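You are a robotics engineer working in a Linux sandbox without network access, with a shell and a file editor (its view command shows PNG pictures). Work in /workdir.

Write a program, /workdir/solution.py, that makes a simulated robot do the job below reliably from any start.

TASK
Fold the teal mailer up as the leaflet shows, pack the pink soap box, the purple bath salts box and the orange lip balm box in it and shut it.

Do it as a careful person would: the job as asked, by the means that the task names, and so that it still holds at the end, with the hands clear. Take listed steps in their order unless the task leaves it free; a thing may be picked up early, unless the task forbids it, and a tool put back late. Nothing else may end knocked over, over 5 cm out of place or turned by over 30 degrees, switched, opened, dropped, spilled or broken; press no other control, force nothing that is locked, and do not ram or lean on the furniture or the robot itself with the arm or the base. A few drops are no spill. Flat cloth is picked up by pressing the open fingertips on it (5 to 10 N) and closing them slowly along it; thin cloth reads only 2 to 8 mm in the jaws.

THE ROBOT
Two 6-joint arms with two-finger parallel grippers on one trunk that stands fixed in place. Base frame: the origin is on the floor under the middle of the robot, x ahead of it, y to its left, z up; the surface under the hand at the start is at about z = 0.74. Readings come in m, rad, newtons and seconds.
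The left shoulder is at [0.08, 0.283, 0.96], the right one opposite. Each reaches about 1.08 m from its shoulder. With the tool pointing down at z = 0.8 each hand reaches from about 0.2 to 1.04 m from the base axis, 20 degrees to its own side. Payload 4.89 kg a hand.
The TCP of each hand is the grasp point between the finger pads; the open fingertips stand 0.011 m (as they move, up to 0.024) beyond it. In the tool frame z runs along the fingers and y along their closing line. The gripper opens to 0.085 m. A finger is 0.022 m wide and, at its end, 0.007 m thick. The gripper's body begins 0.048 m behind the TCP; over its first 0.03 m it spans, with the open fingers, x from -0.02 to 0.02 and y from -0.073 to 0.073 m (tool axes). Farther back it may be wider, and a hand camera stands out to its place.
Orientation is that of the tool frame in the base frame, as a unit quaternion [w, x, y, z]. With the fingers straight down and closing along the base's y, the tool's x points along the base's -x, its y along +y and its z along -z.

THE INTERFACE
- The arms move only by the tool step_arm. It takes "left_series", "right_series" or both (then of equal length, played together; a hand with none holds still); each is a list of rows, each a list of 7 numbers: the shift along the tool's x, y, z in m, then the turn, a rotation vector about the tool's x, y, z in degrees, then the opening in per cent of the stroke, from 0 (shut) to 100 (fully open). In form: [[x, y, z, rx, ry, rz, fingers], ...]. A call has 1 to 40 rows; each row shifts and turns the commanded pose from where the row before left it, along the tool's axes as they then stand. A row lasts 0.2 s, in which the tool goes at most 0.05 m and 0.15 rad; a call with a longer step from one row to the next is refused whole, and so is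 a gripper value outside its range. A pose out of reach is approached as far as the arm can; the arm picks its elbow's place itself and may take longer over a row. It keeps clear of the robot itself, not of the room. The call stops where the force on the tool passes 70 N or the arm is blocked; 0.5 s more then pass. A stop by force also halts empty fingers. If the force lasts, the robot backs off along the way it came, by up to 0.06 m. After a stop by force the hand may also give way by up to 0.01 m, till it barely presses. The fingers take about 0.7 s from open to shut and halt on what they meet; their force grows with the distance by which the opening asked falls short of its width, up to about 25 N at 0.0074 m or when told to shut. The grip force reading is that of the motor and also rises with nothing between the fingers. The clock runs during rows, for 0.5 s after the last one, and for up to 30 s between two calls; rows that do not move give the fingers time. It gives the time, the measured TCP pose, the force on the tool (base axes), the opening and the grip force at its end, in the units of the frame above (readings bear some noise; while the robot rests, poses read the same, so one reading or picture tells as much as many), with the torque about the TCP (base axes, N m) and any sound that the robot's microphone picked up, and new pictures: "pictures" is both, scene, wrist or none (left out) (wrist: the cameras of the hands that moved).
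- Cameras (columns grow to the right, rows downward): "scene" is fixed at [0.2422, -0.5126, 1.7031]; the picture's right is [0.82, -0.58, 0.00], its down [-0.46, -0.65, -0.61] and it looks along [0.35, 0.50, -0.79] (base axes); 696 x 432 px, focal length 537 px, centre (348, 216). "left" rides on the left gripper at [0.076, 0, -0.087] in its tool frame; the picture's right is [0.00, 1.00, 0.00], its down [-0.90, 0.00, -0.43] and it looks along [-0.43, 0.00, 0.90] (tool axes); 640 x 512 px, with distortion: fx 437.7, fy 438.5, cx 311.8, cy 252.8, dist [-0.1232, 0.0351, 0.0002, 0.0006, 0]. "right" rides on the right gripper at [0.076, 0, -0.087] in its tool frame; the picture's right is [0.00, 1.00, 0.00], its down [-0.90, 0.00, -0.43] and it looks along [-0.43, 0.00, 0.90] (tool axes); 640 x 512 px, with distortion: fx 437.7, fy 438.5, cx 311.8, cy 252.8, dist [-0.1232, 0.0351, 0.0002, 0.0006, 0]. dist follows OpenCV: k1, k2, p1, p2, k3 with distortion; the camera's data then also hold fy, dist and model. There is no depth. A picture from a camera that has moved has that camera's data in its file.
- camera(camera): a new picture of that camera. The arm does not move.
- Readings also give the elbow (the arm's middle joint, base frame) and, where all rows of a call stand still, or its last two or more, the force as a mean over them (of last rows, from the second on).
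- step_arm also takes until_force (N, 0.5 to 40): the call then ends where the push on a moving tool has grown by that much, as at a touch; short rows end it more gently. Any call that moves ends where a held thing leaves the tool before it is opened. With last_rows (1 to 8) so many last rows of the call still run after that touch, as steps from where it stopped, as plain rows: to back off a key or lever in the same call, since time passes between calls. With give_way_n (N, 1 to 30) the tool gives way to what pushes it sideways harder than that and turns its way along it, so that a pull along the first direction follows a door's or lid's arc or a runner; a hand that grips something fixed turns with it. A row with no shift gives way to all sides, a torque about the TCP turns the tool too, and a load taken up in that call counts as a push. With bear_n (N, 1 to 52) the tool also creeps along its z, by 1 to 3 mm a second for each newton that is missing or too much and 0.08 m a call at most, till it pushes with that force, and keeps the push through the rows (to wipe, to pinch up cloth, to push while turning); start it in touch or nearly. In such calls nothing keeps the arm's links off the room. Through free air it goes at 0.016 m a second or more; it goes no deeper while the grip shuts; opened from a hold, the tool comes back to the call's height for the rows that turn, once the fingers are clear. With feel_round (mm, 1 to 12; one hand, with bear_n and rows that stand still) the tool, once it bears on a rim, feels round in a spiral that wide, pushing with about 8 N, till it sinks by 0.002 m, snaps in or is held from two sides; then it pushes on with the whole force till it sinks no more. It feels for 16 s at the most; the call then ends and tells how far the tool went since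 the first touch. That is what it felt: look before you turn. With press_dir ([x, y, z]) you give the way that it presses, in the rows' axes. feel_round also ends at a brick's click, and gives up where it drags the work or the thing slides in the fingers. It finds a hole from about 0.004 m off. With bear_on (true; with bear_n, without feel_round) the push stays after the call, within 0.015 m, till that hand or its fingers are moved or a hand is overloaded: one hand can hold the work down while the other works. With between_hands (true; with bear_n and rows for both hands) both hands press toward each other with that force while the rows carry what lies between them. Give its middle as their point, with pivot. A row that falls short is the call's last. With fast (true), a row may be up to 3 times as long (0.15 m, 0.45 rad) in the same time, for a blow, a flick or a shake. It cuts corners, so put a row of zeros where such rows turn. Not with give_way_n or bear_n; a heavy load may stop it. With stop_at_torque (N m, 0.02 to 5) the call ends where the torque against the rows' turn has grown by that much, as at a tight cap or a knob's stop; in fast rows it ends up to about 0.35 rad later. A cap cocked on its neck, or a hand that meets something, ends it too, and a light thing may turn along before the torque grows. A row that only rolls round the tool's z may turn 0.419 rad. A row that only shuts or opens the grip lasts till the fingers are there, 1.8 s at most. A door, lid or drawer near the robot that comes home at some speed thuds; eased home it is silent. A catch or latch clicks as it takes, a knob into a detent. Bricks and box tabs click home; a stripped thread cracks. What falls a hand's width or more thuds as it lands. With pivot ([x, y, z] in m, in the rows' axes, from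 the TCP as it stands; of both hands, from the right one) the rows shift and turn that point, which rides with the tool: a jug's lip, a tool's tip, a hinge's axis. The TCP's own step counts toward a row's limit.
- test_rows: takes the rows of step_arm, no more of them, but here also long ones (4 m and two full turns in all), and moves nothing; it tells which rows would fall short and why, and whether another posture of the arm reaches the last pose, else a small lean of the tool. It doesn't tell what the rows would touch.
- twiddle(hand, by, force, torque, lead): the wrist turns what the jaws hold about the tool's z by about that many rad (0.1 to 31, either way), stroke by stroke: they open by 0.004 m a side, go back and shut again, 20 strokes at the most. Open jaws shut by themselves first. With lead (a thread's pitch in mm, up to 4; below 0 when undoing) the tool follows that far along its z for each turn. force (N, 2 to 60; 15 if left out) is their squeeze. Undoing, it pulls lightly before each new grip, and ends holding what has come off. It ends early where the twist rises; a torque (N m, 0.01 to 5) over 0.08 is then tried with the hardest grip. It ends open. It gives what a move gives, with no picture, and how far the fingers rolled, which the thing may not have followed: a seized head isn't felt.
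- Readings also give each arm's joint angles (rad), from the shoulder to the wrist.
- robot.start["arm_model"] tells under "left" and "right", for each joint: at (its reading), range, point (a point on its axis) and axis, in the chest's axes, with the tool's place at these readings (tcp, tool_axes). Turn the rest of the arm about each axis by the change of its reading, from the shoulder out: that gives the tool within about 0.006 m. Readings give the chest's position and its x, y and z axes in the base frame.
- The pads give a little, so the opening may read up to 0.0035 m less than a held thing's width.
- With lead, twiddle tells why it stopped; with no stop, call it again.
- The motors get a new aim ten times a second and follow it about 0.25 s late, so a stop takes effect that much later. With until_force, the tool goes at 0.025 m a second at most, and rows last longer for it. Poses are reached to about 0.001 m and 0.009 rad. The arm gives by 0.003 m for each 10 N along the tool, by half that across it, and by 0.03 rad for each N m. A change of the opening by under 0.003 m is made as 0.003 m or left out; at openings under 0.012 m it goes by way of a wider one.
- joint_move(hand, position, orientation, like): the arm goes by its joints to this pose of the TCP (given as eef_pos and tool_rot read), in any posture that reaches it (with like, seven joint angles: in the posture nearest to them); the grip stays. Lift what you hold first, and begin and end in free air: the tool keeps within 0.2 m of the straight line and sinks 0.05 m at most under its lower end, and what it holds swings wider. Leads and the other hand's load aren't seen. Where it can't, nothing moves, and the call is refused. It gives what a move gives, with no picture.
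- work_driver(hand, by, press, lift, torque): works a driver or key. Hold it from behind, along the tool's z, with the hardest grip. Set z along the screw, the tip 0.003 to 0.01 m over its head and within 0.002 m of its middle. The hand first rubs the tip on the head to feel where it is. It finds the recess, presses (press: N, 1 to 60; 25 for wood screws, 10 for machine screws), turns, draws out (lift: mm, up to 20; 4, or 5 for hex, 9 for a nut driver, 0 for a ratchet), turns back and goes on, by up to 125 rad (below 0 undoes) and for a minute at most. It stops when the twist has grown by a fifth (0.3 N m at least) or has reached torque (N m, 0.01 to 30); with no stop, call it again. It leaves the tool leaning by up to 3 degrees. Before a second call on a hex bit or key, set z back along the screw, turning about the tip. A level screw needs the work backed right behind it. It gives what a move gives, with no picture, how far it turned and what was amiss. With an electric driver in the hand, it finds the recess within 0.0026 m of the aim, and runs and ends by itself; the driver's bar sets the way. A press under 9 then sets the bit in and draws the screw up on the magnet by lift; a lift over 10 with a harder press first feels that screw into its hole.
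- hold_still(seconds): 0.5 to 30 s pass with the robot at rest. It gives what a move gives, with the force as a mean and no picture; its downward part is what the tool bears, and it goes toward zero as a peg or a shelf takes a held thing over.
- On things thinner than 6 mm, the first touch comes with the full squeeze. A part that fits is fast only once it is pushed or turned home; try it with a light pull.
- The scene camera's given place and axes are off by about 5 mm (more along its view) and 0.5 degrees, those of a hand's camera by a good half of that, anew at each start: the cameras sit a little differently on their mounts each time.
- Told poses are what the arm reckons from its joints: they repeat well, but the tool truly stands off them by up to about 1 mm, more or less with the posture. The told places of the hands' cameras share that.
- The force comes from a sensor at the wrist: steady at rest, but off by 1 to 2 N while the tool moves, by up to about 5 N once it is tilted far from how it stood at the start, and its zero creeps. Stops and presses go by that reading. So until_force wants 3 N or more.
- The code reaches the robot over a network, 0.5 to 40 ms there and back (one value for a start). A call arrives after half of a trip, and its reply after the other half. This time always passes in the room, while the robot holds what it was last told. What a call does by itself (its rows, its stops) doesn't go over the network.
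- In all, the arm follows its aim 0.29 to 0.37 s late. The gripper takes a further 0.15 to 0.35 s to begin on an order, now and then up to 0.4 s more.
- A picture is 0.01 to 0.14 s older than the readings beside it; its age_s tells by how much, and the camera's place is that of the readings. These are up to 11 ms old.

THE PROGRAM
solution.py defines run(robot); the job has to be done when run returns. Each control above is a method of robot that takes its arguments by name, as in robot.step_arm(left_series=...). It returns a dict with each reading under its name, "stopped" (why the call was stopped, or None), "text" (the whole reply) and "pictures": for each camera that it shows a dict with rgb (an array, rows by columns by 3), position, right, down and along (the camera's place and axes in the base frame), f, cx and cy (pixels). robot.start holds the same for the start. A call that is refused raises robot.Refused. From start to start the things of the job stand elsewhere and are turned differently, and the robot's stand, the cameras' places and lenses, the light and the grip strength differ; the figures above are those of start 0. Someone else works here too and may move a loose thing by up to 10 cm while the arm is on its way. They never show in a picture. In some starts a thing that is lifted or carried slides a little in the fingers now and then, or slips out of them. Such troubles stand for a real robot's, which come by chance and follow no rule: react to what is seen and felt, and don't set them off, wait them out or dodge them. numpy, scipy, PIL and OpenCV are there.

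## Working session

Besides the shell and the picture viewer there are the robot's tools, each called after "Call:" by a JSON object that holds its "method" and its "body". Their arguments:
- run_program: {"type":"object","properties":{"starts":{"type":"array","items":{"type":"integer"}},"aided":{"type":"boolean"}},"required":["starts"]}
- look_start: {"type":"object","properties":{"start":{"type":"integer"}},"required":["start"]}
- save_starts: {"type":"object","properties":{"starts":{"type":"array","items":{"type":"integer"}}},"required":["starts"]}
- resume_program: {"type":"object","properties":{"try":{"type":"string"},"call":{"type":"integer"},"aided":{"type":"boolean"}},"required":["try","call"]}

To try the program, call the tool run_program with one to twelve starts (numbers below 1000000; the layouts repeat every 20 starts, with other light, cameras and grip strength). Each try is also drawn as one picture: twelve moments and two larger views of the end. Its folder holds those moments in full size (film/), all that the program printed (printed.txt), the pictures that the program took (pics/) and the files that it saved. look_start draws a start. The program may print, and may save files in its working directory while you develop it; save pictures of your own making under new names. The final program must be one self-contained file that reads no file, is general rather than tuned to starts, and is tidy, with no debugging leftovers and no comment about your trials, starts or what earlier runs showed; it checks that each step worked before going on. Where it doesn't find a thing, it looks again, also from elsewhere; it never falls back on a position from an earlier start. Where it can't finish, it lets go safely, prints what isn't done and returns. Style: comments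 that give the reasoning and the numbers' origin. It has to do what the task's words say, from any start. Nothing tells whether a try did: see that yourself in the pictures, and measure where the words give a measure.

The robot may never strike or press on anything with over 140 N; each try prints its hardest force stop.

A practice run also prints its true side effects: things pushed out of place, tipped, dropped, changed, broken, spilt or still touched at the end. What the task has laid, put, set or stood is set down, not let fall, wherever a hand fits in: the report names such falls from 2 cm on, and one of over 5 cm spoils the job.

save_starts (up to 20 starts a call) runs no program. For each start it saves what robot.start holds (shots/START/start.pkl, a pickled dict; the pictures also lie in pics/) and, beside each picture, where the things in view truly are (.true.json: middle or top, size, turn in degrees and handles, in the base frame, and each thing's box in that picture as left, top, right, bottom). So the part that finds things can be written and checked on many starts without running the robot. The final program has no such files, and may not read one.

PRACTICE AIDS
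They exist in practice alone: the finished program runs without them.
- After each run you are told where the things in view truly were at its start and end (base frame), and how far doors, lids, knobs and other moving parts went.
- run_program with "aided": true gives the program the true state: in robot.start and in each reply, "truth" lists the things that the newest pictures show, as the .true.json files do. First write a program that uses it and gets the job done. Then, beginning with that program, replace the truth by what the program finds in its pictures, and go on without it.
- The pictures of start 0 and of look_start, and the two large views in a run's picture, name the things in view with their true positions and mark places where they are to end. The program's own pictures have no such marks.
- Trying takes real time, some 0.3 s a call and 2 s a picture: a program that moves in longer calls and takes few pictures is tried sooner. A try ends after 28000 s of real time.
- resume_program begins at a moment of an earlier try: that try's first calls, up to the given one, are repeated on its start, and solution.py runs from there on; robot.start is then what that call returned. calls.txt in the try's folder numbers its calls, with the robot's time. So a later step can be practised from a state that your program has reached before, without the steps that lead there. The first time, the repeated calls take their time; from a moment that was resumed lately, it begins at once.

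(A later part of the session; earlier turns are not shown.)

```bash
cd /workdir && ls && cat /tmp/x.py && wc -l src/*.py
```

```text
dev
pics
runs
shots
solution.py
src
start0
view
SPLIT['fold_side']=5
   71 src/1_head.py
  106 src/2_model.py
  326 src/3_vision.py
  210 src/4_hands.py
  147 src/5_ways.py
  656 src/6_job.py
 1516 total
```

Call:
{"method": "resume_program", "body": {"try": "061_start4", "call": 295, "aided": true}}

```text
start 4: the program ran to its end; ended at 1115 s after 176 calls; force stops 0; side effects: none; picture: runs/062_start4/film.png
truly, at the start (base frame, m): teal mailer middle [0.497, 0.249, 0.741], turned 132.0 degrees; pink soap box middle [0.653, 0.419, 0.75], turned -169.0 degrees; teal mailer inside top [0.494, 0.247, 0.743], turned 132.0 degrees; purple bath salts box middle [0.654, 0.025, 0.749], turned -32.0 degrees; orange lip balm box middle [0.664, -0.162, 0.749], turned -3.0 degrees; teal mailer right front ear middle [0.485, 0.394, 0.741], turned to -0.0 degrees (shut 90.0, open 0.0); teal mailer front wall middle [0.563, 0.309, 0.741], turned to 0.0 degrees (shut 90.0, open 0.0); teal mailer right outer wall middle [0.413, 0.343, 0.741], turned to -0.0 degrees (shut 90.0, open 0.0); teal mailer right wall top middle [0.389, 0.37, 0.741], turned to 0.0 degrees (shut 90.0, open 0.0); teal mailer right inner wall middle [0.365, 0.396, 0.741], turned to 0.0 degrees (shut 90.0, open 0.0); teal mailer right back ear middle [0.355, 0.277, 0.741], turned to 0.0 degrees (shut 90.0, open 0.0); teal mailer left front ear middle [0.639, 0.222, 0.741], turned to -0.0 degrees (shut 90.0, open 0.0); teal mailer back wall middle [0.43, 0.19, 0.741], turned to -0.0 degrees (shut 90.0, open 0.0); teal mailer left outer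 wall middle [0.581, 0.156, 0.741], turned to -0.0 degrees (shut 90.0, open 0.0); teal mailer left lid wing middle [0.436, 0.053, 0.741], turned to 0.0 degrees (shut 90.0, open 0.0); teal mailer left back ear middle [0.508, 0.105, 0.741], turned to 0.0 degrees (shut 90.0, open 0.0)
truly, at the end (base frame, m): teal mailer middle [0.498, 0.075, 0.741], turned -97.0 degrees; pink soap box middle [0.719, 0.422, 0.75], turned -169.0 degrees; teal mailer inside top [0.502, 0.074, 0.743], turned -97.0 degrees; purple bath salts box middle [0.87, 0.179, 0.749], turned -31.0 degrees; orange lip balm box middle [0.664, -0.162, 0.749], turned -3.0 degrees; teal mailer tuck flap middle [0.53, 0.071, 0.942], turned to 13.9 degrees (shut 90.0, open 0.0); teal mailer right lid wing middle [0.536, -0.036, 0.861], turned to -0.0 degrees (shut 90.0, open 0.0); teal mailer left lid wing middle [0.56, 0.174, 0.861], turned to -1.0 degrees (shut 90.0, open 0.0); teal mailer lid middle [0.548, 0.069, 0.861], turned to 7.9 degrees (shut 90.0, open 0.0); teal mailer right wall top middle [0.488, -0.015, 0.807], turned to 88.3 degrees (shut 90.0, open 0.0); teal mailer right inner wall middle [0.488, -0.011, 0.775], turned to 91.0 degrees (shut 90.0, open 0.0); teal mailer right outer wall middle [0.487, -0.018, 0.774], turned to 89.6 degrees (shut 90.0, open 0.0); teal mailer left front ear middle [0.478, 0.171, 0.772], turned to 82.4 degrees (shut 90.0, open 0.0); teal mailer front wall middle [0.443, 0.081, 0.774], turned to 91.0 degrees (shut 90.0, open 0.0); teal mailer left back ear middle [0.542, 0.169, 0.773], turned to 70.3 degrees (shut 90.0, open 0.0); teal mailer back wall middle [0.555, 0.068, 0.774], turned to 89.5 degrees (shut 90.0, open 0.0)
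truly, parts that move: teal mailer right front ear turns from 90 (shut) to 0 (open) degrees: -0 at the start, -3.3 to 144 on the way, 89.5 at the end; teal mailer front wall turns from 90 (shut) to 0 (open) degrees: 0 at the start, 0 to 136.3 on the way, 91 at the end; teal mailer right outer wall turns from 90 (shut) to 0 (open) degrees: -0 at the start, -0 to 90.5 on the way, 89.6 at the end; teal mailer right wall top turns from 90 (shut) to 0 (open) degrees: 0 at the start, -0.4 to 94.7 on the way, 88.3 at the end; teal mailer right inner wall turns from 90 (shut) to 0 (open) degrees: 0 at the start, 0 to 123.3 on the way, 91 at the end; teal mailer right back ear turns from 90 (shut) to 0 (open) degrees: 0 at the start, -5.8 to 141.5 on the way, 89.5 at the end; teal mailer left front ear turns from 90 (shut) to 0 (open) degrees: -0 at the start, -3.3 to 146.9 on the way, 82.4 at the end; teal mailer back wall turns from 90 (shut) to 0 (open) degrees: -0 at the start, -0 to 89.5 on the way, 89.5 at the end
```

```bash
cd /workdir && cat runs/062_start4/log.txt | tail -40; cat runs/062_start4/printed.txt | tail; wc runs/062_start4/moves.txt
```

```text
table front 350 wall 630 places [[495.0, 110.0, -90.0], [495.0, 110.0, -90.0], [495.0, 80.0, -90.0]]
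== lock the right wall [298] 724s
  again 2 moved(1.4 2.7 -2.0) err(-1.5 -0.1 0.2)
  look 3 (resume 381) 8.2s (528.2 72.9 274.1) err(-1.8 -0.1 0.1)
== bring the mailer into reach [383] 876s
  drag (528.2 72.9 274.1) -> (495.0 80.0 -90.0)
  look 4 (resume 391) 3.1s (494.5 77.5 269.7) err(-1.5 -0.5 0.7)
== lock the right wall [393] 905s
    [396] 916s hold: L(-37.6 -0.1 28.4) F(2.3 0.1 1.4) w24.4 | M(-2 8 -4) stopped in row 6 (left hand): the force on the tool changed by as much as w
  !! lock the right wall: the holding hand met something above its place
  look 5 (resume 398) 8.3s (510.1 83.7 260.9) err(-1.9 -0.3 0.9)
== bring the mailer into reach [400] 920s
  drag (510.1 83.7 260.9) -> (495.0 80.0 -90.0)
  look 6 (resume 408) 3.3s (498.8 72.7 266.5) err(-1.2 -0.3 0.5)
== lock the right wall [410] 951s
    [413] 962s hold: L(-37.8 0.0 28.6) F(1.5 -0.3 1.1) w24.0 | M(0 8 -4) stopped in row 5 (left hand): the force on the tool changed by as much as w
  !! lock the right wall: the holding hand met something above its place
  look 7 (resume 415) 9.0s (513.5 75.8 258.5) err(-1.5 -0.2 0.5)
== bring the mailer into reach [417] 967s
  drag (513.5 75.8 258.5) -> (495.0 80.0 -90.0)
  look 8 (resume 425) 2.7s (496.4 75.2 264.8) err(-1.6 -0.8 0.8)
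== lock the right wall [427] 996s
    [430] 1007s hold: L(-38.1 0.7 28.9) F(2.0 -0.4 1.8) w24.4 | M(-1 10 -5) stopped in row 5 (left hand): the force on the tool changed by as much as w
  !! lock the right wall: the holding hand met something above its place
  look 9 (resume 432) 8.9s (514.3 78.4 255.2) err(-1.7 -0.6 0.2)
== bring the mailer into reach [434] 1011s
  drag (514.3 78.4 255.2) -> (495.0 80.0 -90.0)
  look 10 (resume 442) 3.3s (496.4 71.5 262.5) err(-1.6 -0.5 0.5)
== bring the mailer into reach [444] 1043s
  drag (496.4 71.5 262.5) -> (495.0 80.0 -90.0)
  look 11 (resume 452) 3.4s (499.9 71.5 267.1) err(-1.1 -0.5 0.1)
== lock the right wall [454] 1068s
    [457] 1079s hold: L(-38.1 0.9 29.0) F(2.1 0.2 2.0) w23.6 | M(0 9 -4) stopped in row 5 (left hand): the force on the tool changed by as much as w
  !! lock the right wall: the holding hand met something above its place
  look 12 (resume 459) 8.6s (516.6 75.3 258.1) err(-2.4 -0.7 0.1)
== bring the mailer into reach [461] 1084s
  drag (516.6 75.3 258.1) -> (495.0 80.0 -90.0)
  look 13 (resume 469) 3.2s (496.1 74.2 263.9) err(-1.9 -0.8 0.9)
  !! Stopped: could not lock the right wall. Not done: lock the right wall, lock the left wall, pack the purple bath salts box, pack the orange lip balm box, pack the pink soap box, fold the right wing in, fold the left wing in, fold the flap in, shut the lid.
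end [471] 1115s
  188  2621 14812 runs/062_start4/moves.txt
```

```bash
cd /workdir && cat src/6_job.py
```

```text
# ------------------------------------------------------------------ the job

Step = namedtuple('Step', 'name done attempt tries', defaults=[5])
CLEAR = 265                        # fingertips at this height pass over the upright lid and flap
SHOULDER = {LEFT: np.array([60, 420, 220]), RIGHT: np.array([60, -420, 220])}   # the arms' second joints
GRIP_POINT = np.array([0, 60, CARD])    # the middle of the flat blank's area
SCOOP_ROOM = np.array([(-255, 0, 0), (255, 0, 0), (0, 315, 0)])     # where fingers ride on the table
ORBIT = 18                         # radius of the circles in which the blank is slid while it is turned
SQUEEZE = 3                        # asked under a box's width: about 10 N, which a light carton bears

# The boxes lie side by side: the hand, the place along u, and the lean that keeps the hand off the
# side wall. The gap left between the first two takes the soap and both fingers.
PACKING = {'purple bath salts box': (48, -18), 'orange lip balm box': (-56, 18), 'pink soap box': (-8, 0)}


def carried(points, pose):
    """Points of the mailer's (or a box's) frame in the room."""
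    return points @ turn(Z, pose[2]).T + (pose[0], pose[1], 0)


def box_rim(name, pose):
    return carried(item_edges(ITEMS[name], 8)[0], pose)


class Job:
    def __init__(self, robot):
        self.hands = Hands(robot)
        self.state = {'x': 600, 'y': 150, 'yaw': 0, **dict.fromkeys(HINGES, 0.0), **dict.fromkeys(MOUNT_SPREAD, 0.0)}
        self.expected = {}          # what the last attempt should have changed
        self.free = set()           # hinges that have been worked on, and that no locked wall holds
        self.locked = set()         # sides whose wall has clicked home
        self.views = []             # the newest pictures of the mailer
        self.loose = {}             # boxes on the table: x, y, yaw in the room
        self.packed = {}            # boxes in the mailer: u, v, yaw in its frame
        self.table = None
        self.last_look = None       # the arms' readings at that time: while they stand, nothing has been moved
        self.calibrated = False

    def stages(self):
        """Lists of steps, in the leaflet's order."""
        def folding(name, hinge, least, attempt, *arguments):
            return Step(name, lambda: self.state[hinge] > least, lambda: attempt(*arguments))

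        def placing(place):
            return Step('bring the mailer into reach', lambda: self.is_at(place), lambda: self.bring_to(place), 10)

        def for_sides(make):
            return [make(side) for side in (RIGHT, LEFT)]

        front, back, sides = self.work_places()
        return [
            [placing(front), Step('calibrate the cameras', lambda: self.calibrated, self.calibrate),
             folding('fold the front wall up', 'front wall', 66, self.fold_front)],
            [placing(back), folding('fold the back wall up', 'back wall', 66, self.fold_back)],
            [placing(sides),
             *for_sides(lambda side: Step(f'fold the {side} ears in', lambda: not self.open_ears(side),
                                          lambda: self.fold_ears(side))),
             *for_sides(lambda side: Step(f'lock the {side} wall', lambda: side in self.locked,
                                          lambda: self.fold_side(side)))],
            [Step(f'pack the {name}', lambda name=name: name in self.packed, lambda name=name: self.pack(name))
             for name in PACKING],
            [*for_sides(lambda side: folding(f'fold the {side} wing in', side + ' wing', 81, self.fold_wing, side)),
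             folding('fold the flap in', 'flap', 40, self.fold_flap),
             Step('shut the lid', lambda: Lid(self.state).angle > 85, self.shut_lid)]]

    def work_through(self, stage):
        """Attempt the first step that is not done and look at the outcome, until the last one is done."""
        tries = Counter()
        while not stage[-1].done():
            step = next(step for step in stage if not step.done())
            tries[step.name] += 1
            if tries[step.name] > step.tries:
                raise GiveUp(f'could not {step.name}')
            self.expected = {}
            self.hands.work_in(*pose_of(self.state))
            try:
                step.attempt()
            except Blocked as why:
                print(f'{step.name}: {why}')
            self.look()

    # -------------------------------------------------------------- looking

    def pictures(self, aims):
        """Move the hands' cameras; aims gives (target, eye) in the room for each hand."""
        self.hands.work_in()
        try:
            self.hands.move_both({hand: [looking_at(*aim), Pose()] for hand, aim in aims.items()})
        except Blocked:
            pass                    # a picture tells its camera's place, wherever the hand has got to
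        return [self.hands.picture(hand) for hand in aims]

    def overview(self, shift=0):
        """Pictures of the whole table from 490 mm, each hand on its own side and well off the left wall."""
        views = []
        for x, tilt in ((380, 5), (600, 10), (800, 22)):
            targets = {LEFT: np.array([x + shift, 300, 0]), RIGHT: np.array([x + shift, -170 + 2 * shift, 0])}
            views += self.pictures({hand: (target, target + 490 * (cos(tilt) * Z - sin(tilt) * U))
                                    for hand, target in targets.items()})
        return views

    def survey(self):
        for shift in (0, 50, -40):
            views = self.overview(shift)
            if self.find_mailer(views, 340, 180) and all([self.find_box(name, views, (650, 50), 600) for name in ITEMS]):
                self.table = Table(views, self.state, self.loose.values())
                return
        raise GiveUp('could not find the mailer and the three boxes')

    def withdraw(self):
        """Let go, and lift both hands straight up."""
        hands = self.hands
        for hand in SIDE:
            if hands.opening(hand) > hands.width[hand] + 2:
                hands.grip(hand, hands.opening(hand) + 16)
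        for _ in range(3):
            low = [hand for hand in SIDE if hands.tip(hand, felt=True)[2] < CLEAR - 15]
            try:
                if low:
                    hands.move_both({hand: hands.rising(hand, CLEAR) for hand in low})
                return
            except Blocked as why:
                print(f'lifting the hands: {why}')

    def look(self):
        """Fit the model to pictures from the front left and the front right."""
        if self.hands.reading is self.last_look:
            return
        self.withdraw()
        x, y, _ = pose_of({**self.state, **self.expected})
        middle = np.array([np.clip(x, 430, 660) - 120, np.clip(y, -20, 170), 410])    # where both arms get to
        self.views = self.pictures({hand: ((x + 20, y, 40), middle - 140 * SIDE[hand] * V) for hand in SIDE})
        if not (self.find_mailer(self.views, 130, 45)
                or any(self.find_mailer(self.overview(shift), 340, 180) for shift in (0, 50))):
            raise GiveUp('lost sight of the mailer')
        self.last_look = self.hands.reading

    def look_again(self, hand):
        """Taking hold may shift the mailer: fit its pose to a picture from where the other hand waits."""
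        views = [self.hands.picture(hand)]
        self.state = fit_edges(self.state, POSE_SPREAD, views, mailer_outline, (14, 10, 6, 3, 2))
        self.hands.work_in(*pose_of(self.state))

    def find_mailer(self, views, span, spin):
        self.free |= set(self.expected) & set(HINGES)
        state = follow_mailer(self.state, self.expected, self.free, views, span, spin)
        if state:
            self.state, self.expected, self.views = state, {}, views
        return bool(state)

    def find_box(self, name, views, around, span):
        found = find_item(ITEMS[name], views, self.state, around, span)
        if found is not None:
            self.loose[name] = found
        return found is not None

    def calibrate(self):
        """A camera that sits off its told place sees the blank move as the hand rolls. Fitting one
        blank to pictures at three rolls tells how each camera sits."""
        views = []
        for roll in (180, 90, 270):
            targets = {hand: carried(np.array([150 * SIDE[hand], 50, 0]), pose_of(self.state)) for hand in SIDE}
            views += self.pictures({hand: (target, target + turn(Z, roll) @ (120, 0, 390))
                                    for hand, target in targets.items()})
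        state = fit_edges(self.state, {**POSE_SPREAD, **MOUNT_SPREAD}, views, mailer_outline, (12, 8, 5, 3, 2, 2))
        if on_teal(state, views) > 0.85 and np.linalg.norm(pose_of(state) - pose_of(self.state)) < 12:
            self.state, self.calibrated = state, True

    # -------------------------------------------------------------- making room

    def work_places(self):
        """Where the mailer is to lie, its front toward the robot. For the front wall a finger rides
        on the table 145 mm before it; for the back wall the arm has to get behind the flap; for the
        side walls the left arm, which stands 520 mm out from the middle, has to clear the room's wall."""
        table = self.table
        x = max(450, table.front + 145)
        places = np.array([(x, 110, -90), (x, 110, -90) if x < 510 else (max(510, table.front + 45), 160, -90),
                           (min(x, max(560, table.front + 100)), table.wall - 550, -90)])
        for place in places[:2]:
            place[1] += max(range(0, 121, 15), key=lambda by: min(
                20, table.clearance(carried(EDGE_PLACE, place + (0, by, 0))).min()))
        return places

    def is_at(self, place):
        off = pose_of(self.state) - place
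        return np.hypot(*off[:2]) < 20 and abs(nearest(off[2], 0, 360)) < 7

    @staticmethod
    def swept(points, route):
        """The places that points of the mailer's frame pass on its way through these poses."""
        return np.vstack([carried(points, a + share * (b - a)) for a, b in zip(route, route[1:])
                          for share in np.linspace(0, 1, 2 + int(np.linalg.norm((b - a) * (1, 1, 4)) / 20))])[:, :2]

    def route_to(self, place):
        """Poses on the way there: straight, or by a spot with room to turn the blank round."""
        start = pose_of(self.state)
        goal = np.array([*place[:2], nearest(place[2], start[2], 360)])
        routes = [[start, goal]]
        if abs(goal[2] - start[2]) > 35:
            for spot in grid(self.table.front + np.arange(130, 420, 40), self.table.wall - np.arange(280, 481, 40), [0]):
                routes.append([start, *([*(spot - turn(Z, yaw) @ GRIP_POINT)[:2], yaw] for yaw in (start[2], goal[2])), goal])

        def cost(route):
            squeeze = max(0, 25 + ORBIT - self.table.clearance(self.swept(EDGE_PLACE[::2], route)).min())
            return 40 * squeeze + 30 * len(route) + np.linalg.norm(np.diff(route, axis=0)[:, :2], axis=1).sum()

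        return min(map(np.array, routes), key=cost)

    def bring_to(self, place):
        """Drag the mailer there. While it is flat, first clear the boxes from all the room it will take."""
        if self.state['front wall'] > 30:
            return self.drag(place)
        route = self.route_to(place)
        later = self.work_places() + (0, 0, route[-1][2] + 90)
        blank = np.vstack([EDGE_PLACE[::2], SPOT_PLACE, SCOOP_ROOM])
        taken = cKDTree(np.vstack([self.swept(blank[:-len(SCOOP_ROOM)], route), self.swept(blank, later[:2]),
                                   self.swept(blank[np.abs(blank[:, 1]) < 70], later[1:])]))
        for name in ITEMS:
            if taken.query(box_rim(name, self.loose[name])[:, :2])[0].min() < 20:
                self.set_aside(name, taken)
                self.look()
        self.drag(next((pose for pose in route[1:] if not self.is_at(pose)), place))

    def drag(self, place):
        """Press the open fingers on the card, which slides more easily on the table than under them."""
        hands, start = self.hands, pose_of(self.state)
        spin = nearest(place[2] - start[2], 0, 360)
        if self.state['back wall'] < 30:
            point, width, axes = GRIP_POINT, STROKE, tool(170 - spin / 2)
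        else:
            point, width, axes = np.array([0, -5, CARD]), 70, turn(Z, start[2]) @ tool(-90, 0, -12)
        here, there = carried(point, start), carried(point, place)
        self.step_aside(RIGHT)
        hands.move(LEFT, [Pose(here + (-30, 0, 280), axes, width), Pose(here + 100 * Z)])
        hands.move(LEFT, [Pose(here + 18 * Z), Pose(here + 10 * Z), Pose(here + 3 * Z)])
        hands.press(LEFT, 20)
        self.expected = dict(zip(('x', 'y', 'yaw'), (*place[:2], start[2] + spin)))
        # The table grips the card further out than the fingers do, so the card only turns with them while
        # it slides, 4.5 mm for each degree. Where the way is shorter than that, the hand circles on it.
        length = np.linalg.norm(there - here)
        laps = np.ceil((4.5 * abs(spin) - length) / (2 * np.pi * ORBIT)) if 3 * abs(spin) > length else 0
        way, first = [], hands.tip(LEFT)
        for share in steps(0, 1, 1 / max(1, abs(spin) / 3, 14 * laps)):
            circling = ORBIT * min(1, 4 * laps * share, 4 * laps * (1 - share)) * turn(Z, 360 * laps * share) @ U
            # The card lags behind the fingers by a tenth to a fifth.
            way.append(Pose(first + 1.15 * (there - here) * share + circling, turn(Z, 1.1 * spin * share) @ axes))
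        hands.move(LEFT, way, step=9)

    # -------------------------------------------------------------- folding

    def scoop(self, hand, swing, legs, rest=5):
        """Flat card leaves no room for a finger under it. So the fingertips ride on the table, press on
        the cut edge and carry it up by friction; the crease keeps a little of that. legs: (angle, N)."""
        hands, start = self.hands, swing.against_edge(0) + 4 * swing.outward
        hands.move(hand, [Pose(start + 40 * Z, tool(swing.camera), 0)] + [Pose(start + z * Z) for z in (14, 7, 3)], step=30)
        hands.press(hand, 3, rows=6)
        hands.press(hand, legs[0][1] + 1, rows=8 if legs[0][1] > 10 else 14, direction=-swing.outward, stay=False)
        angle = 0
        for goal, force in legs:
            off = hands.tip(hand) - swing.against_edge(angle)
            hands.move(hand, [Pose(swing.against_edge(a) + off) for a in steps(angle, goal, 3)], bear=(force, -swing.outward))
            angle = goal
        hands.move(hand, [Pose(swing.against_edge(a) + (2 + 0.2 * (angle - a)) * swing.outward) for a in steps(angle, rest, 6)])

    def get_under(self, hand, swing, keys, angle):
        """Come down with the panel's edge between the fingers, and close in on it."""
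        outside, here = swing.outside(keys, angle), self.hands.tip(hand)
        above = max(swing.edge(angle, 0)[2] + 25, outside.tip[2] + 25)
        self.hands.move(hand, [Pose(here + max(above - here[2], 0) * Z), outside._replace(tip=outside.tip * (1, 1, 0) + above * Z),
< truncated lines 270-425 >
...e roll and pinch the two walls together, which puts the tabs over their slots. The
        palm then presses the wall top down; against the friction that takes up to 50 N."""
        hands, side, holder = self.hands, SIDE[hand], OTHER[hand]
        hands.move(hand, [roll_pose(side, angle) for angle in steps(133, 172, 3)]
                   + [side_pose(side, (88, 24), 0, 13, PALM_LEAN), side_pose(side, (90, 24), 0, 5, PALM_LEAN), Pose()])
        hands.move(holder, hands.rising(holder, 100) + [Pose(np.array([-150 * side, -40, 180]))])
        hands.grip(hand, 13)        # the mailer is free now, and lines itself up with the fingers
        hands.grip(hand, 5)
        if hands.opening(hand) < 12.5:      # three layers of card; wider, the wall top sits on an ear
            for force in (35, 51, 51, 51):
                hands.press(hand, force, rows=7)
                if hands.clicked and force > 50:
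                    break
        hands.grip(hand, 24)
        hands.move(hand, [Pose(hands.tip(hand, felt=True) + 12 * lid_dir(PALM_LEAN))], step=10)

    # -------------------------------------------------------------- the boxes

    def hindrance(self, hand, pose, name):
        """By how many mm a hand's pose is out of reach, or too near the room's wall or other things."""
        tip, axes, width = pose
        wrist = tip - 266 * axes[:, 2]
        fingers = tip + grid([-11, 11], [-width / 2 - 10, width / 2 + 10], [0]) @ axes.T
        body = tip + np.array([(0, 75, -70), (0, -75, -70), (100, 0, -120), (60, 0, -120), (-55, 0, -120)]) @ axes.T
        card = folded(panel_frames(self.state), SPOT_PANEL, SPOT_PLACE)
        others = np.vstack([box_rim(other, place) for other, place in self.loose.items()
                            if other != name and tip[2] < 30] + [1e4 * U])
        roll = nearest(bearing(axes[:, 0]) - 180 - 30 * SIDE[hand], 0, 360)
        return sum(max(0, excess) for excess in (
            np.linalg.norm(wrist - SHOULDER[hand]) - 875, 330 - tip[0], abs(roll) - 160,
            max(wrist[1] + (180 if hand == LEFT else 60), body[:, 1].max()) + 20 - self.table.wall,
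            8 - cdist(fingers[:, :2], others[:, :2]).min(), 30 - cdist(body, card).min(),
            (55 - cdist([tip], card[card[:, 2] > 20]).min(initial=55)),
            (10 - self.table.clearance(body).min()) / 2, (55 - self.table.clearance(tip)) * (tip[2] >= 30)))

    def carrying_hindrance(self, hand, way, name):
        """The hindrances every 30 mm along a way through these poses in the room, added up."""
        return sum(self.hindrance(hand, pose, name) for a, b in zip(way, way[1:])
                   for pose in self.hands.rows(hand, a, b, 1 + int(np.linalg.norm(b.tip - a.tip) / 30))[1])

    def grasps(self, name, pose, hands, upright=False):
        """Ways to take a box, the best first: (hindrance, hand, axes, the width between the fingers)."""
        item, options = ITEMS[name], []
        for hand, quarter, lean in product(hands, (0, 2) if upright else range(4), [0] if upright else (0, 15, -15, 28, -28)):
            axes, span = leaning(pose[2] + 90 * quarter, lean), item.length if quarter % 2 else item.width
            hindrance = self.hindrance(hand, Pose(np.array([*pose[:2], 8]), axes, min(span + 24, STROKE)), name)
            reach = np.linalg.norm(pose[:2] - SHOULDER[hand][:2])
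            options.append((10 * hindrance + abs(lean) + span + 10 * axes[0, 0] + reach / 20, hindrance, hand, axes, span))
        return [option[1:] for option in sorted(options, key=lambda option: option[0])]

    def packing_grasp(self, name, pose):
        """The upright grasp across the box's width with the hand on its side of the mailer, if there is one."""
        grasp = self.grasps(name, pose, [RIGHT if pose[1] < self.table.wall - 550 - 100 else LEFT], upright=True)[0]
        return grasp if grasp[0] < 3 else None

    def step_aside(self, hand):
        self.hands.work_in()
        self.hands.move(hand, [Pose(np.array([420, -310 * SIDE[hand], 300]), tool(180), 0)])

    def look_at_box(self, name):
        """Find a box anew from close by, just before it is taken; if it is gone, search the table."""
        x, y, _ = self.loose[name]
        hand = RIGHT if y < self.table.wall - 650 else LEFT
        eye = np.array([min(x - 130, 720), min(y, self.table.wall - 260), 390])
        self.step_aside(OTHER[hand])
        views = self.pictures({hand: ((x, y, 0), eye)})
        if not (self.find_box(name, views, (x, y), 130)
                or any(self.find_box(name, self.overview(shift), (650, 50), 600) for shift in (0, 50))):
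            raise GiveUp(f'could not find the {name}')
        return self.loose[name]

    def pick(self, name, hand, axes, span):
        """Take a box by its sides, the fingertips 6 mm off the table. Gives the tips' height."""
        hands, place = self.hands, np.array([*self.loose[name][:2], 0])
        width = min(span + 24, STROKE)
        low = 6 + 11 * abs(axes[2, 0]) + tip_length(span) - tip_length(width)    # they reach out as they close
        self.step_aside(OTHER[hand])
        above = place + 60 * unit((SHOULDER[hand] - place) * (1, 1, 0))     # an arm reaches less far high up
        hands.move(hand, [Pose(above + 250 * Z, axes, width), Pose(place + 120 * Z), Pose(place + 60 * Z), Pose(place + (low + 22) * Z)])
        if hands.move(hand, [Pose(place + low * Z)], step=5, touch=8):
            raise Blocked('the fingers met something above the table')
        hands.grip(hand, span - SQUEEZE)
        if not span - SQUEEZE + 1.6 < hands.opening(hand) < span + 4:
            raise Blocked('the box is not between the fingers')
        return hands.tip(hand, felt=True)[2]

    def carry(self, hand, way, rest, opening):
        """Carry a box along the way, lower it to rest or till it touches, and let go."""
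        hands = self.hands
        hands.move(hand, way + [Pose(rest + 14 * Z)], carrying=True)
        hands.move(hand, [Pose(rest + 0.5 * Z)], step=4, touch=6, carrying=True)
        hands.grip(hand, opening)

    def set_aside(self, name, taken):
        """Put a box down at the nearest place that is out of the mailer's way and easy to reach."""
        pose, table = self.look_at_box(name), self.table
        _, hand, axes, span = self.grasps(name, pose, list(SIDE))[0]
        others = [other[:2] for key, other in self.loose.items() if key != name]
        spots = grid(np.arange(max(360, table.front + 60), 940, 20), np.arange(-300, table.wall - 60, 20))
        # A box reaches 42 mm from its middle; each millimetre of room that is missing counts tenfold.
        cost = np.linalg.norm(spots - pose[:2], axis=1) / 2 + 10 * sum(np.maximum(0, missing) for missing in (
            80 - taken.query(spots)[0], 70 - table.clearance(spots),
            min(55, table.clearance(pose)) - table.clearance(np.linspace(pose[:2], spots, 12)).min(0), 110 - cdist(spots, others + [(0, 0)]).min(1)))
        options = []
        for index, spin in product(np.argsort(cost)[:150], (0, 45, -45, 90, -90)):
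            if options and cost[index] > min(options)[0]:
                break
            way = [Pose(np.array([*pose[:2], 36]), axes, span), Pose(np.array([*spots[index], 36]), turn(Z, spin) @ axes, span)]
            hindrance = (self.hindrance(hand, Pose(np.array([*spots[index], 8]), way[1].axes, STROKE), name)
                         + self.carrying_hindrance(hand, way, name) / 2)
            awkward = not self.packing_grasp(name, np.array([*spots[index], pose[2] + spin]))
            options.append((cost[index] + 50 * hindrance + 150 * awkward + abs(spin) / 5, index, spin))
        _, index, spin = min(options)
        spot, there, turned = spots[index], np.array([*spots[index], pose[2] + spin]), turn(Z, spin) @ axes
        height = self.pick(name, hand, axes, span)
        self.loose[name] = there
        self.carry(hand, [Pose(np.array([*pose[:2], height + 30])), Pose(np.array([*spot, height + 30]), turned)],
                   np.array([*spot, height]), span + 16)

    def pack(self, name):
        hands, item = self.hands, ITEMS[name]
        if not self.find_inside(name):
            pose = self.look_at_box(name)
            grasp = self.packing_grasp(name, pose)
            if not grasp:
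                return self.set_aside(name, cKDTree(carried(SPOT_PLACE, pose_of(self.state))[:, :2]))
            _, hand, axes, span = grasp
            height = self.pick(name, hand, axes, span)
            hands.work_in(*pose_of(self.state))
            (u, lean), side, start = PACKING[name], SIDE[hand], hands.tip(hand)
            # A leaning box lands on its lower edge, and drops flat as the fingers open.
            rest = np.array([u + np.sign(lean) * span / 2 * (1 - cos(lean)) + height * sin(lean), 2,
                             CARD + span / 2 * abs(sin(lean)) + height * cos(lean)])
            # It stays low, where a slip does no harm, and comes in from the side, before the wing.
            first = Pose(start + 30 * Z, hands.frame.T @ axes, hands.width[hand])
            last, axes = Pose(np.array([250 * side, -5, first.tip[2]]), tool(-90), first.width), tool(-90, lean)
            ways = [[first, first._replace(tip=np.array([side * wide, start[1] + dv, first.tip[2]])), last]
                    for wide in (max(250, abs(start[0])), 250, 200) for dv in (0, -50, 50, -100)]
            way = min(ways, key=lambda way: self.carrying_hindrance(hand, [hands.in_room(pose) for pose in way], name))
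            self.carry(hand, way + [Pose(np.array([160 * side, -5, 92])), Pose(np.array([0.8 * rest[0], -3, 92]), axes)],
                       rest, span + (11 if lean else 4))
            hands.move(hand, [Pose(rest - 25 * axes[:, 2]), Pose(np.array([0, -10, 100]), tool(-90)),
                              Pose(np.array([40 * side, -50, 180]))])
            self.look()
            self.find_inside(name)

    def find_inside(self, name):
        pose = pose_of(self.state)
        found = find_item(ITEMS[name], self.views, self.state, pose[:2], 90)
        if found is not None:
            u, v, _ = np.array([*(found[:2] - pose[:2]), 0]) @ turn(Z, pose[2])
            if abs(u) < 80 and abs(v) < 45:
                self.packed[name] = np.array([u, v, found[2] - pose[2]])
                self.loose.pop(name, None)
        return name in self.packed

    # -------------------------------------------------------------- shutting the lid

    def pinch_front(self, holder, start):
        """One hand takes the front wall between its fingers, while the other one waits at start."""
        hands, side, v = self.hands, SIDE[holder], -56.5 - 45 * cos(self.state['front wall'])
        hands.move_both({holder: [Pose(np.array([90 * side, v - 25, 290]), tool(-90 + 90 * side, 20 * side), 24),
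                                  Pose(np.array([70 * side, v - 25, 130]))],
                         OTHER[holder]: [Pose(start.tip * (1, 1, 0) + 290 * Z, start.axes, 0), start]})
        hands.move(holder, [Pose(np.array([44 * side, v, 80])), Pose(np.array([32 * side, v, 46]))], step=25)
        hands.grip(holder, 0)

    def release_front(self, holder):
        """Leave toward the robot, or the fingers' linkage would brush a wing."""
        self.hands.grip(holder, 24)
        tip, side = self.hands.tip(holder), SIDE[holder]
        self.hands.move(holder, [Pose(tip + (10 * side, 0, 30)), Pose(tip + (20 * side, -35, 60))])

    def fold_wing(self, hand):
        """A wing under 82 degrees would land on the side wall; up to 95 does no harm."""
        hands, side, lid = self.hands, SIDE[hand], Lid(self.state)
        self.expected = {hand + ' wing': 90}
        self.pinch_front(OTHER[hand], Pose(np.array([230 * side, -20, 150]), tool(-90 + 120 * side)))
        first = lid.wing_pose(side, -22)
        hands.move(hand, [Pose(np.array([230 * side, first.tip[1] + 10, 140]), first.axes), first]
                   + [lid.wing_pose(side, angle) for angle in steps(-22, 160, 8)])
        hands.wait(3)
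        hands.move(hand, [lid.wing_pose(side, angle) for angle in steps(160, 65, 16)] + [Pose(np.array([200 * side, -30, 150]))])
        self.release_front(OTHER[hand])

    def fold_flap(self):
        hands, lid, angle = self.hands, Lid(self.state), self.state['flap']
        self.expected = {'flap': 55}
        edge = lid.flap_pose(angle).tip
        self.pinch_front(RIGHT, Pose(np.array([-160, 0, 290]), tool(-90)))
        hands.move(LEFT, [Pose(edge + 35 * Z), Pose(edge + 4 * Z)])
        hands.move(LEFT, [Pose(edge - 6 * Z)], step=3)
        hands.move(LEFT, [lid.flap_pose(a) for a in steps(angle + 12, 112, 4)])
        back_off = [lid.flap_pose(a) for a in steps(112, 55, 14)]
        hands.move(LEFT, back_off + [Pose(back_off[-1].tip + 40 * Z)])
        self.release_front(RIGHT)

    def shut_lid(self):
        """The flap has to be bent to 122 degrees to pass inside the front wall. Once its edge is in, the
        front finger lets go and the rear one presses the lid down; the wings and the flap hold it."""
        hands, lid, flap = self.hands, Lid(self.state), self.state['flap'] - 5
        self.expected = {'lid': 89, 'flap': 90, 'left wing': 89, 'right wing': 89}
        first, holding = lid.corner_pose(lid.angle, flap, radius=40, slack=10), tool(0, 25)
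        hands.move_both({LEFT: [Pose(np.array([-80, -20, 300]), first.axes, first.width)],
                         RIGHT: [Pose(np.array([170, -60, 290]), holding, 24), Pose(np.array([150, -35, 130]))]})
        hands.hold(RIGHT, np.array([98.5, -30, 64]), holding, 24, force=20)
        hands.move(LEFT, [Pose(first.tip + 70 * Z), Pose(first.tip + 30 * Z), first]
                   + [lid.corner_pose(lid.angle, a, 0, np.interp(a, (50, 110), (40, 36)), np.interp(a, (100, 112), (10, 0)))
                      for a in steps(flap, 112, 6.5)])
        hands.move(LEFT, [lid.corner_pose(a, np.interp(a, (0, 40), (112, 122)), np.interp(a, (0, 60), (0, 30)))
                          for a in steps(lid.angle, 64, 3.5)])
        hands.move(LEFT, [lid.press_pose(66, 34, 50, 78)]
                   + [lid.press_pose(a, np.interp(a, (70, 88), (30, 15)), 70) for a in steps(68, 92, 2)])
        hands.wait(3)
        hands.move(LEFT, [Pose(hands.tip(LEFT) + 30 * Z)], step=8)
        hands.move(RIGHT, hands.rising(RIGHT, 90))
        hands.wait(4)               # a lid that is going to creep open has time to show it


def run(robot):
    job, left_to_do = Job(robot), []
    try:
        job.survey()
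        left_to_do = job.stages()
        while left_to_do:
            job.work_through(left_to_do[0])
            left_to_do.pop(0)
        print('The mailer is folded, packed and shut.')
    except (GiveUp, robot.Refused) as why:
        job.withdraw()
        undone = [step.name for stage in left_to_do for step in stage if not step.done()]
        print(f'Stopped: {why}. Not done: {", ".join(undone) or "the whole job"}.')
```

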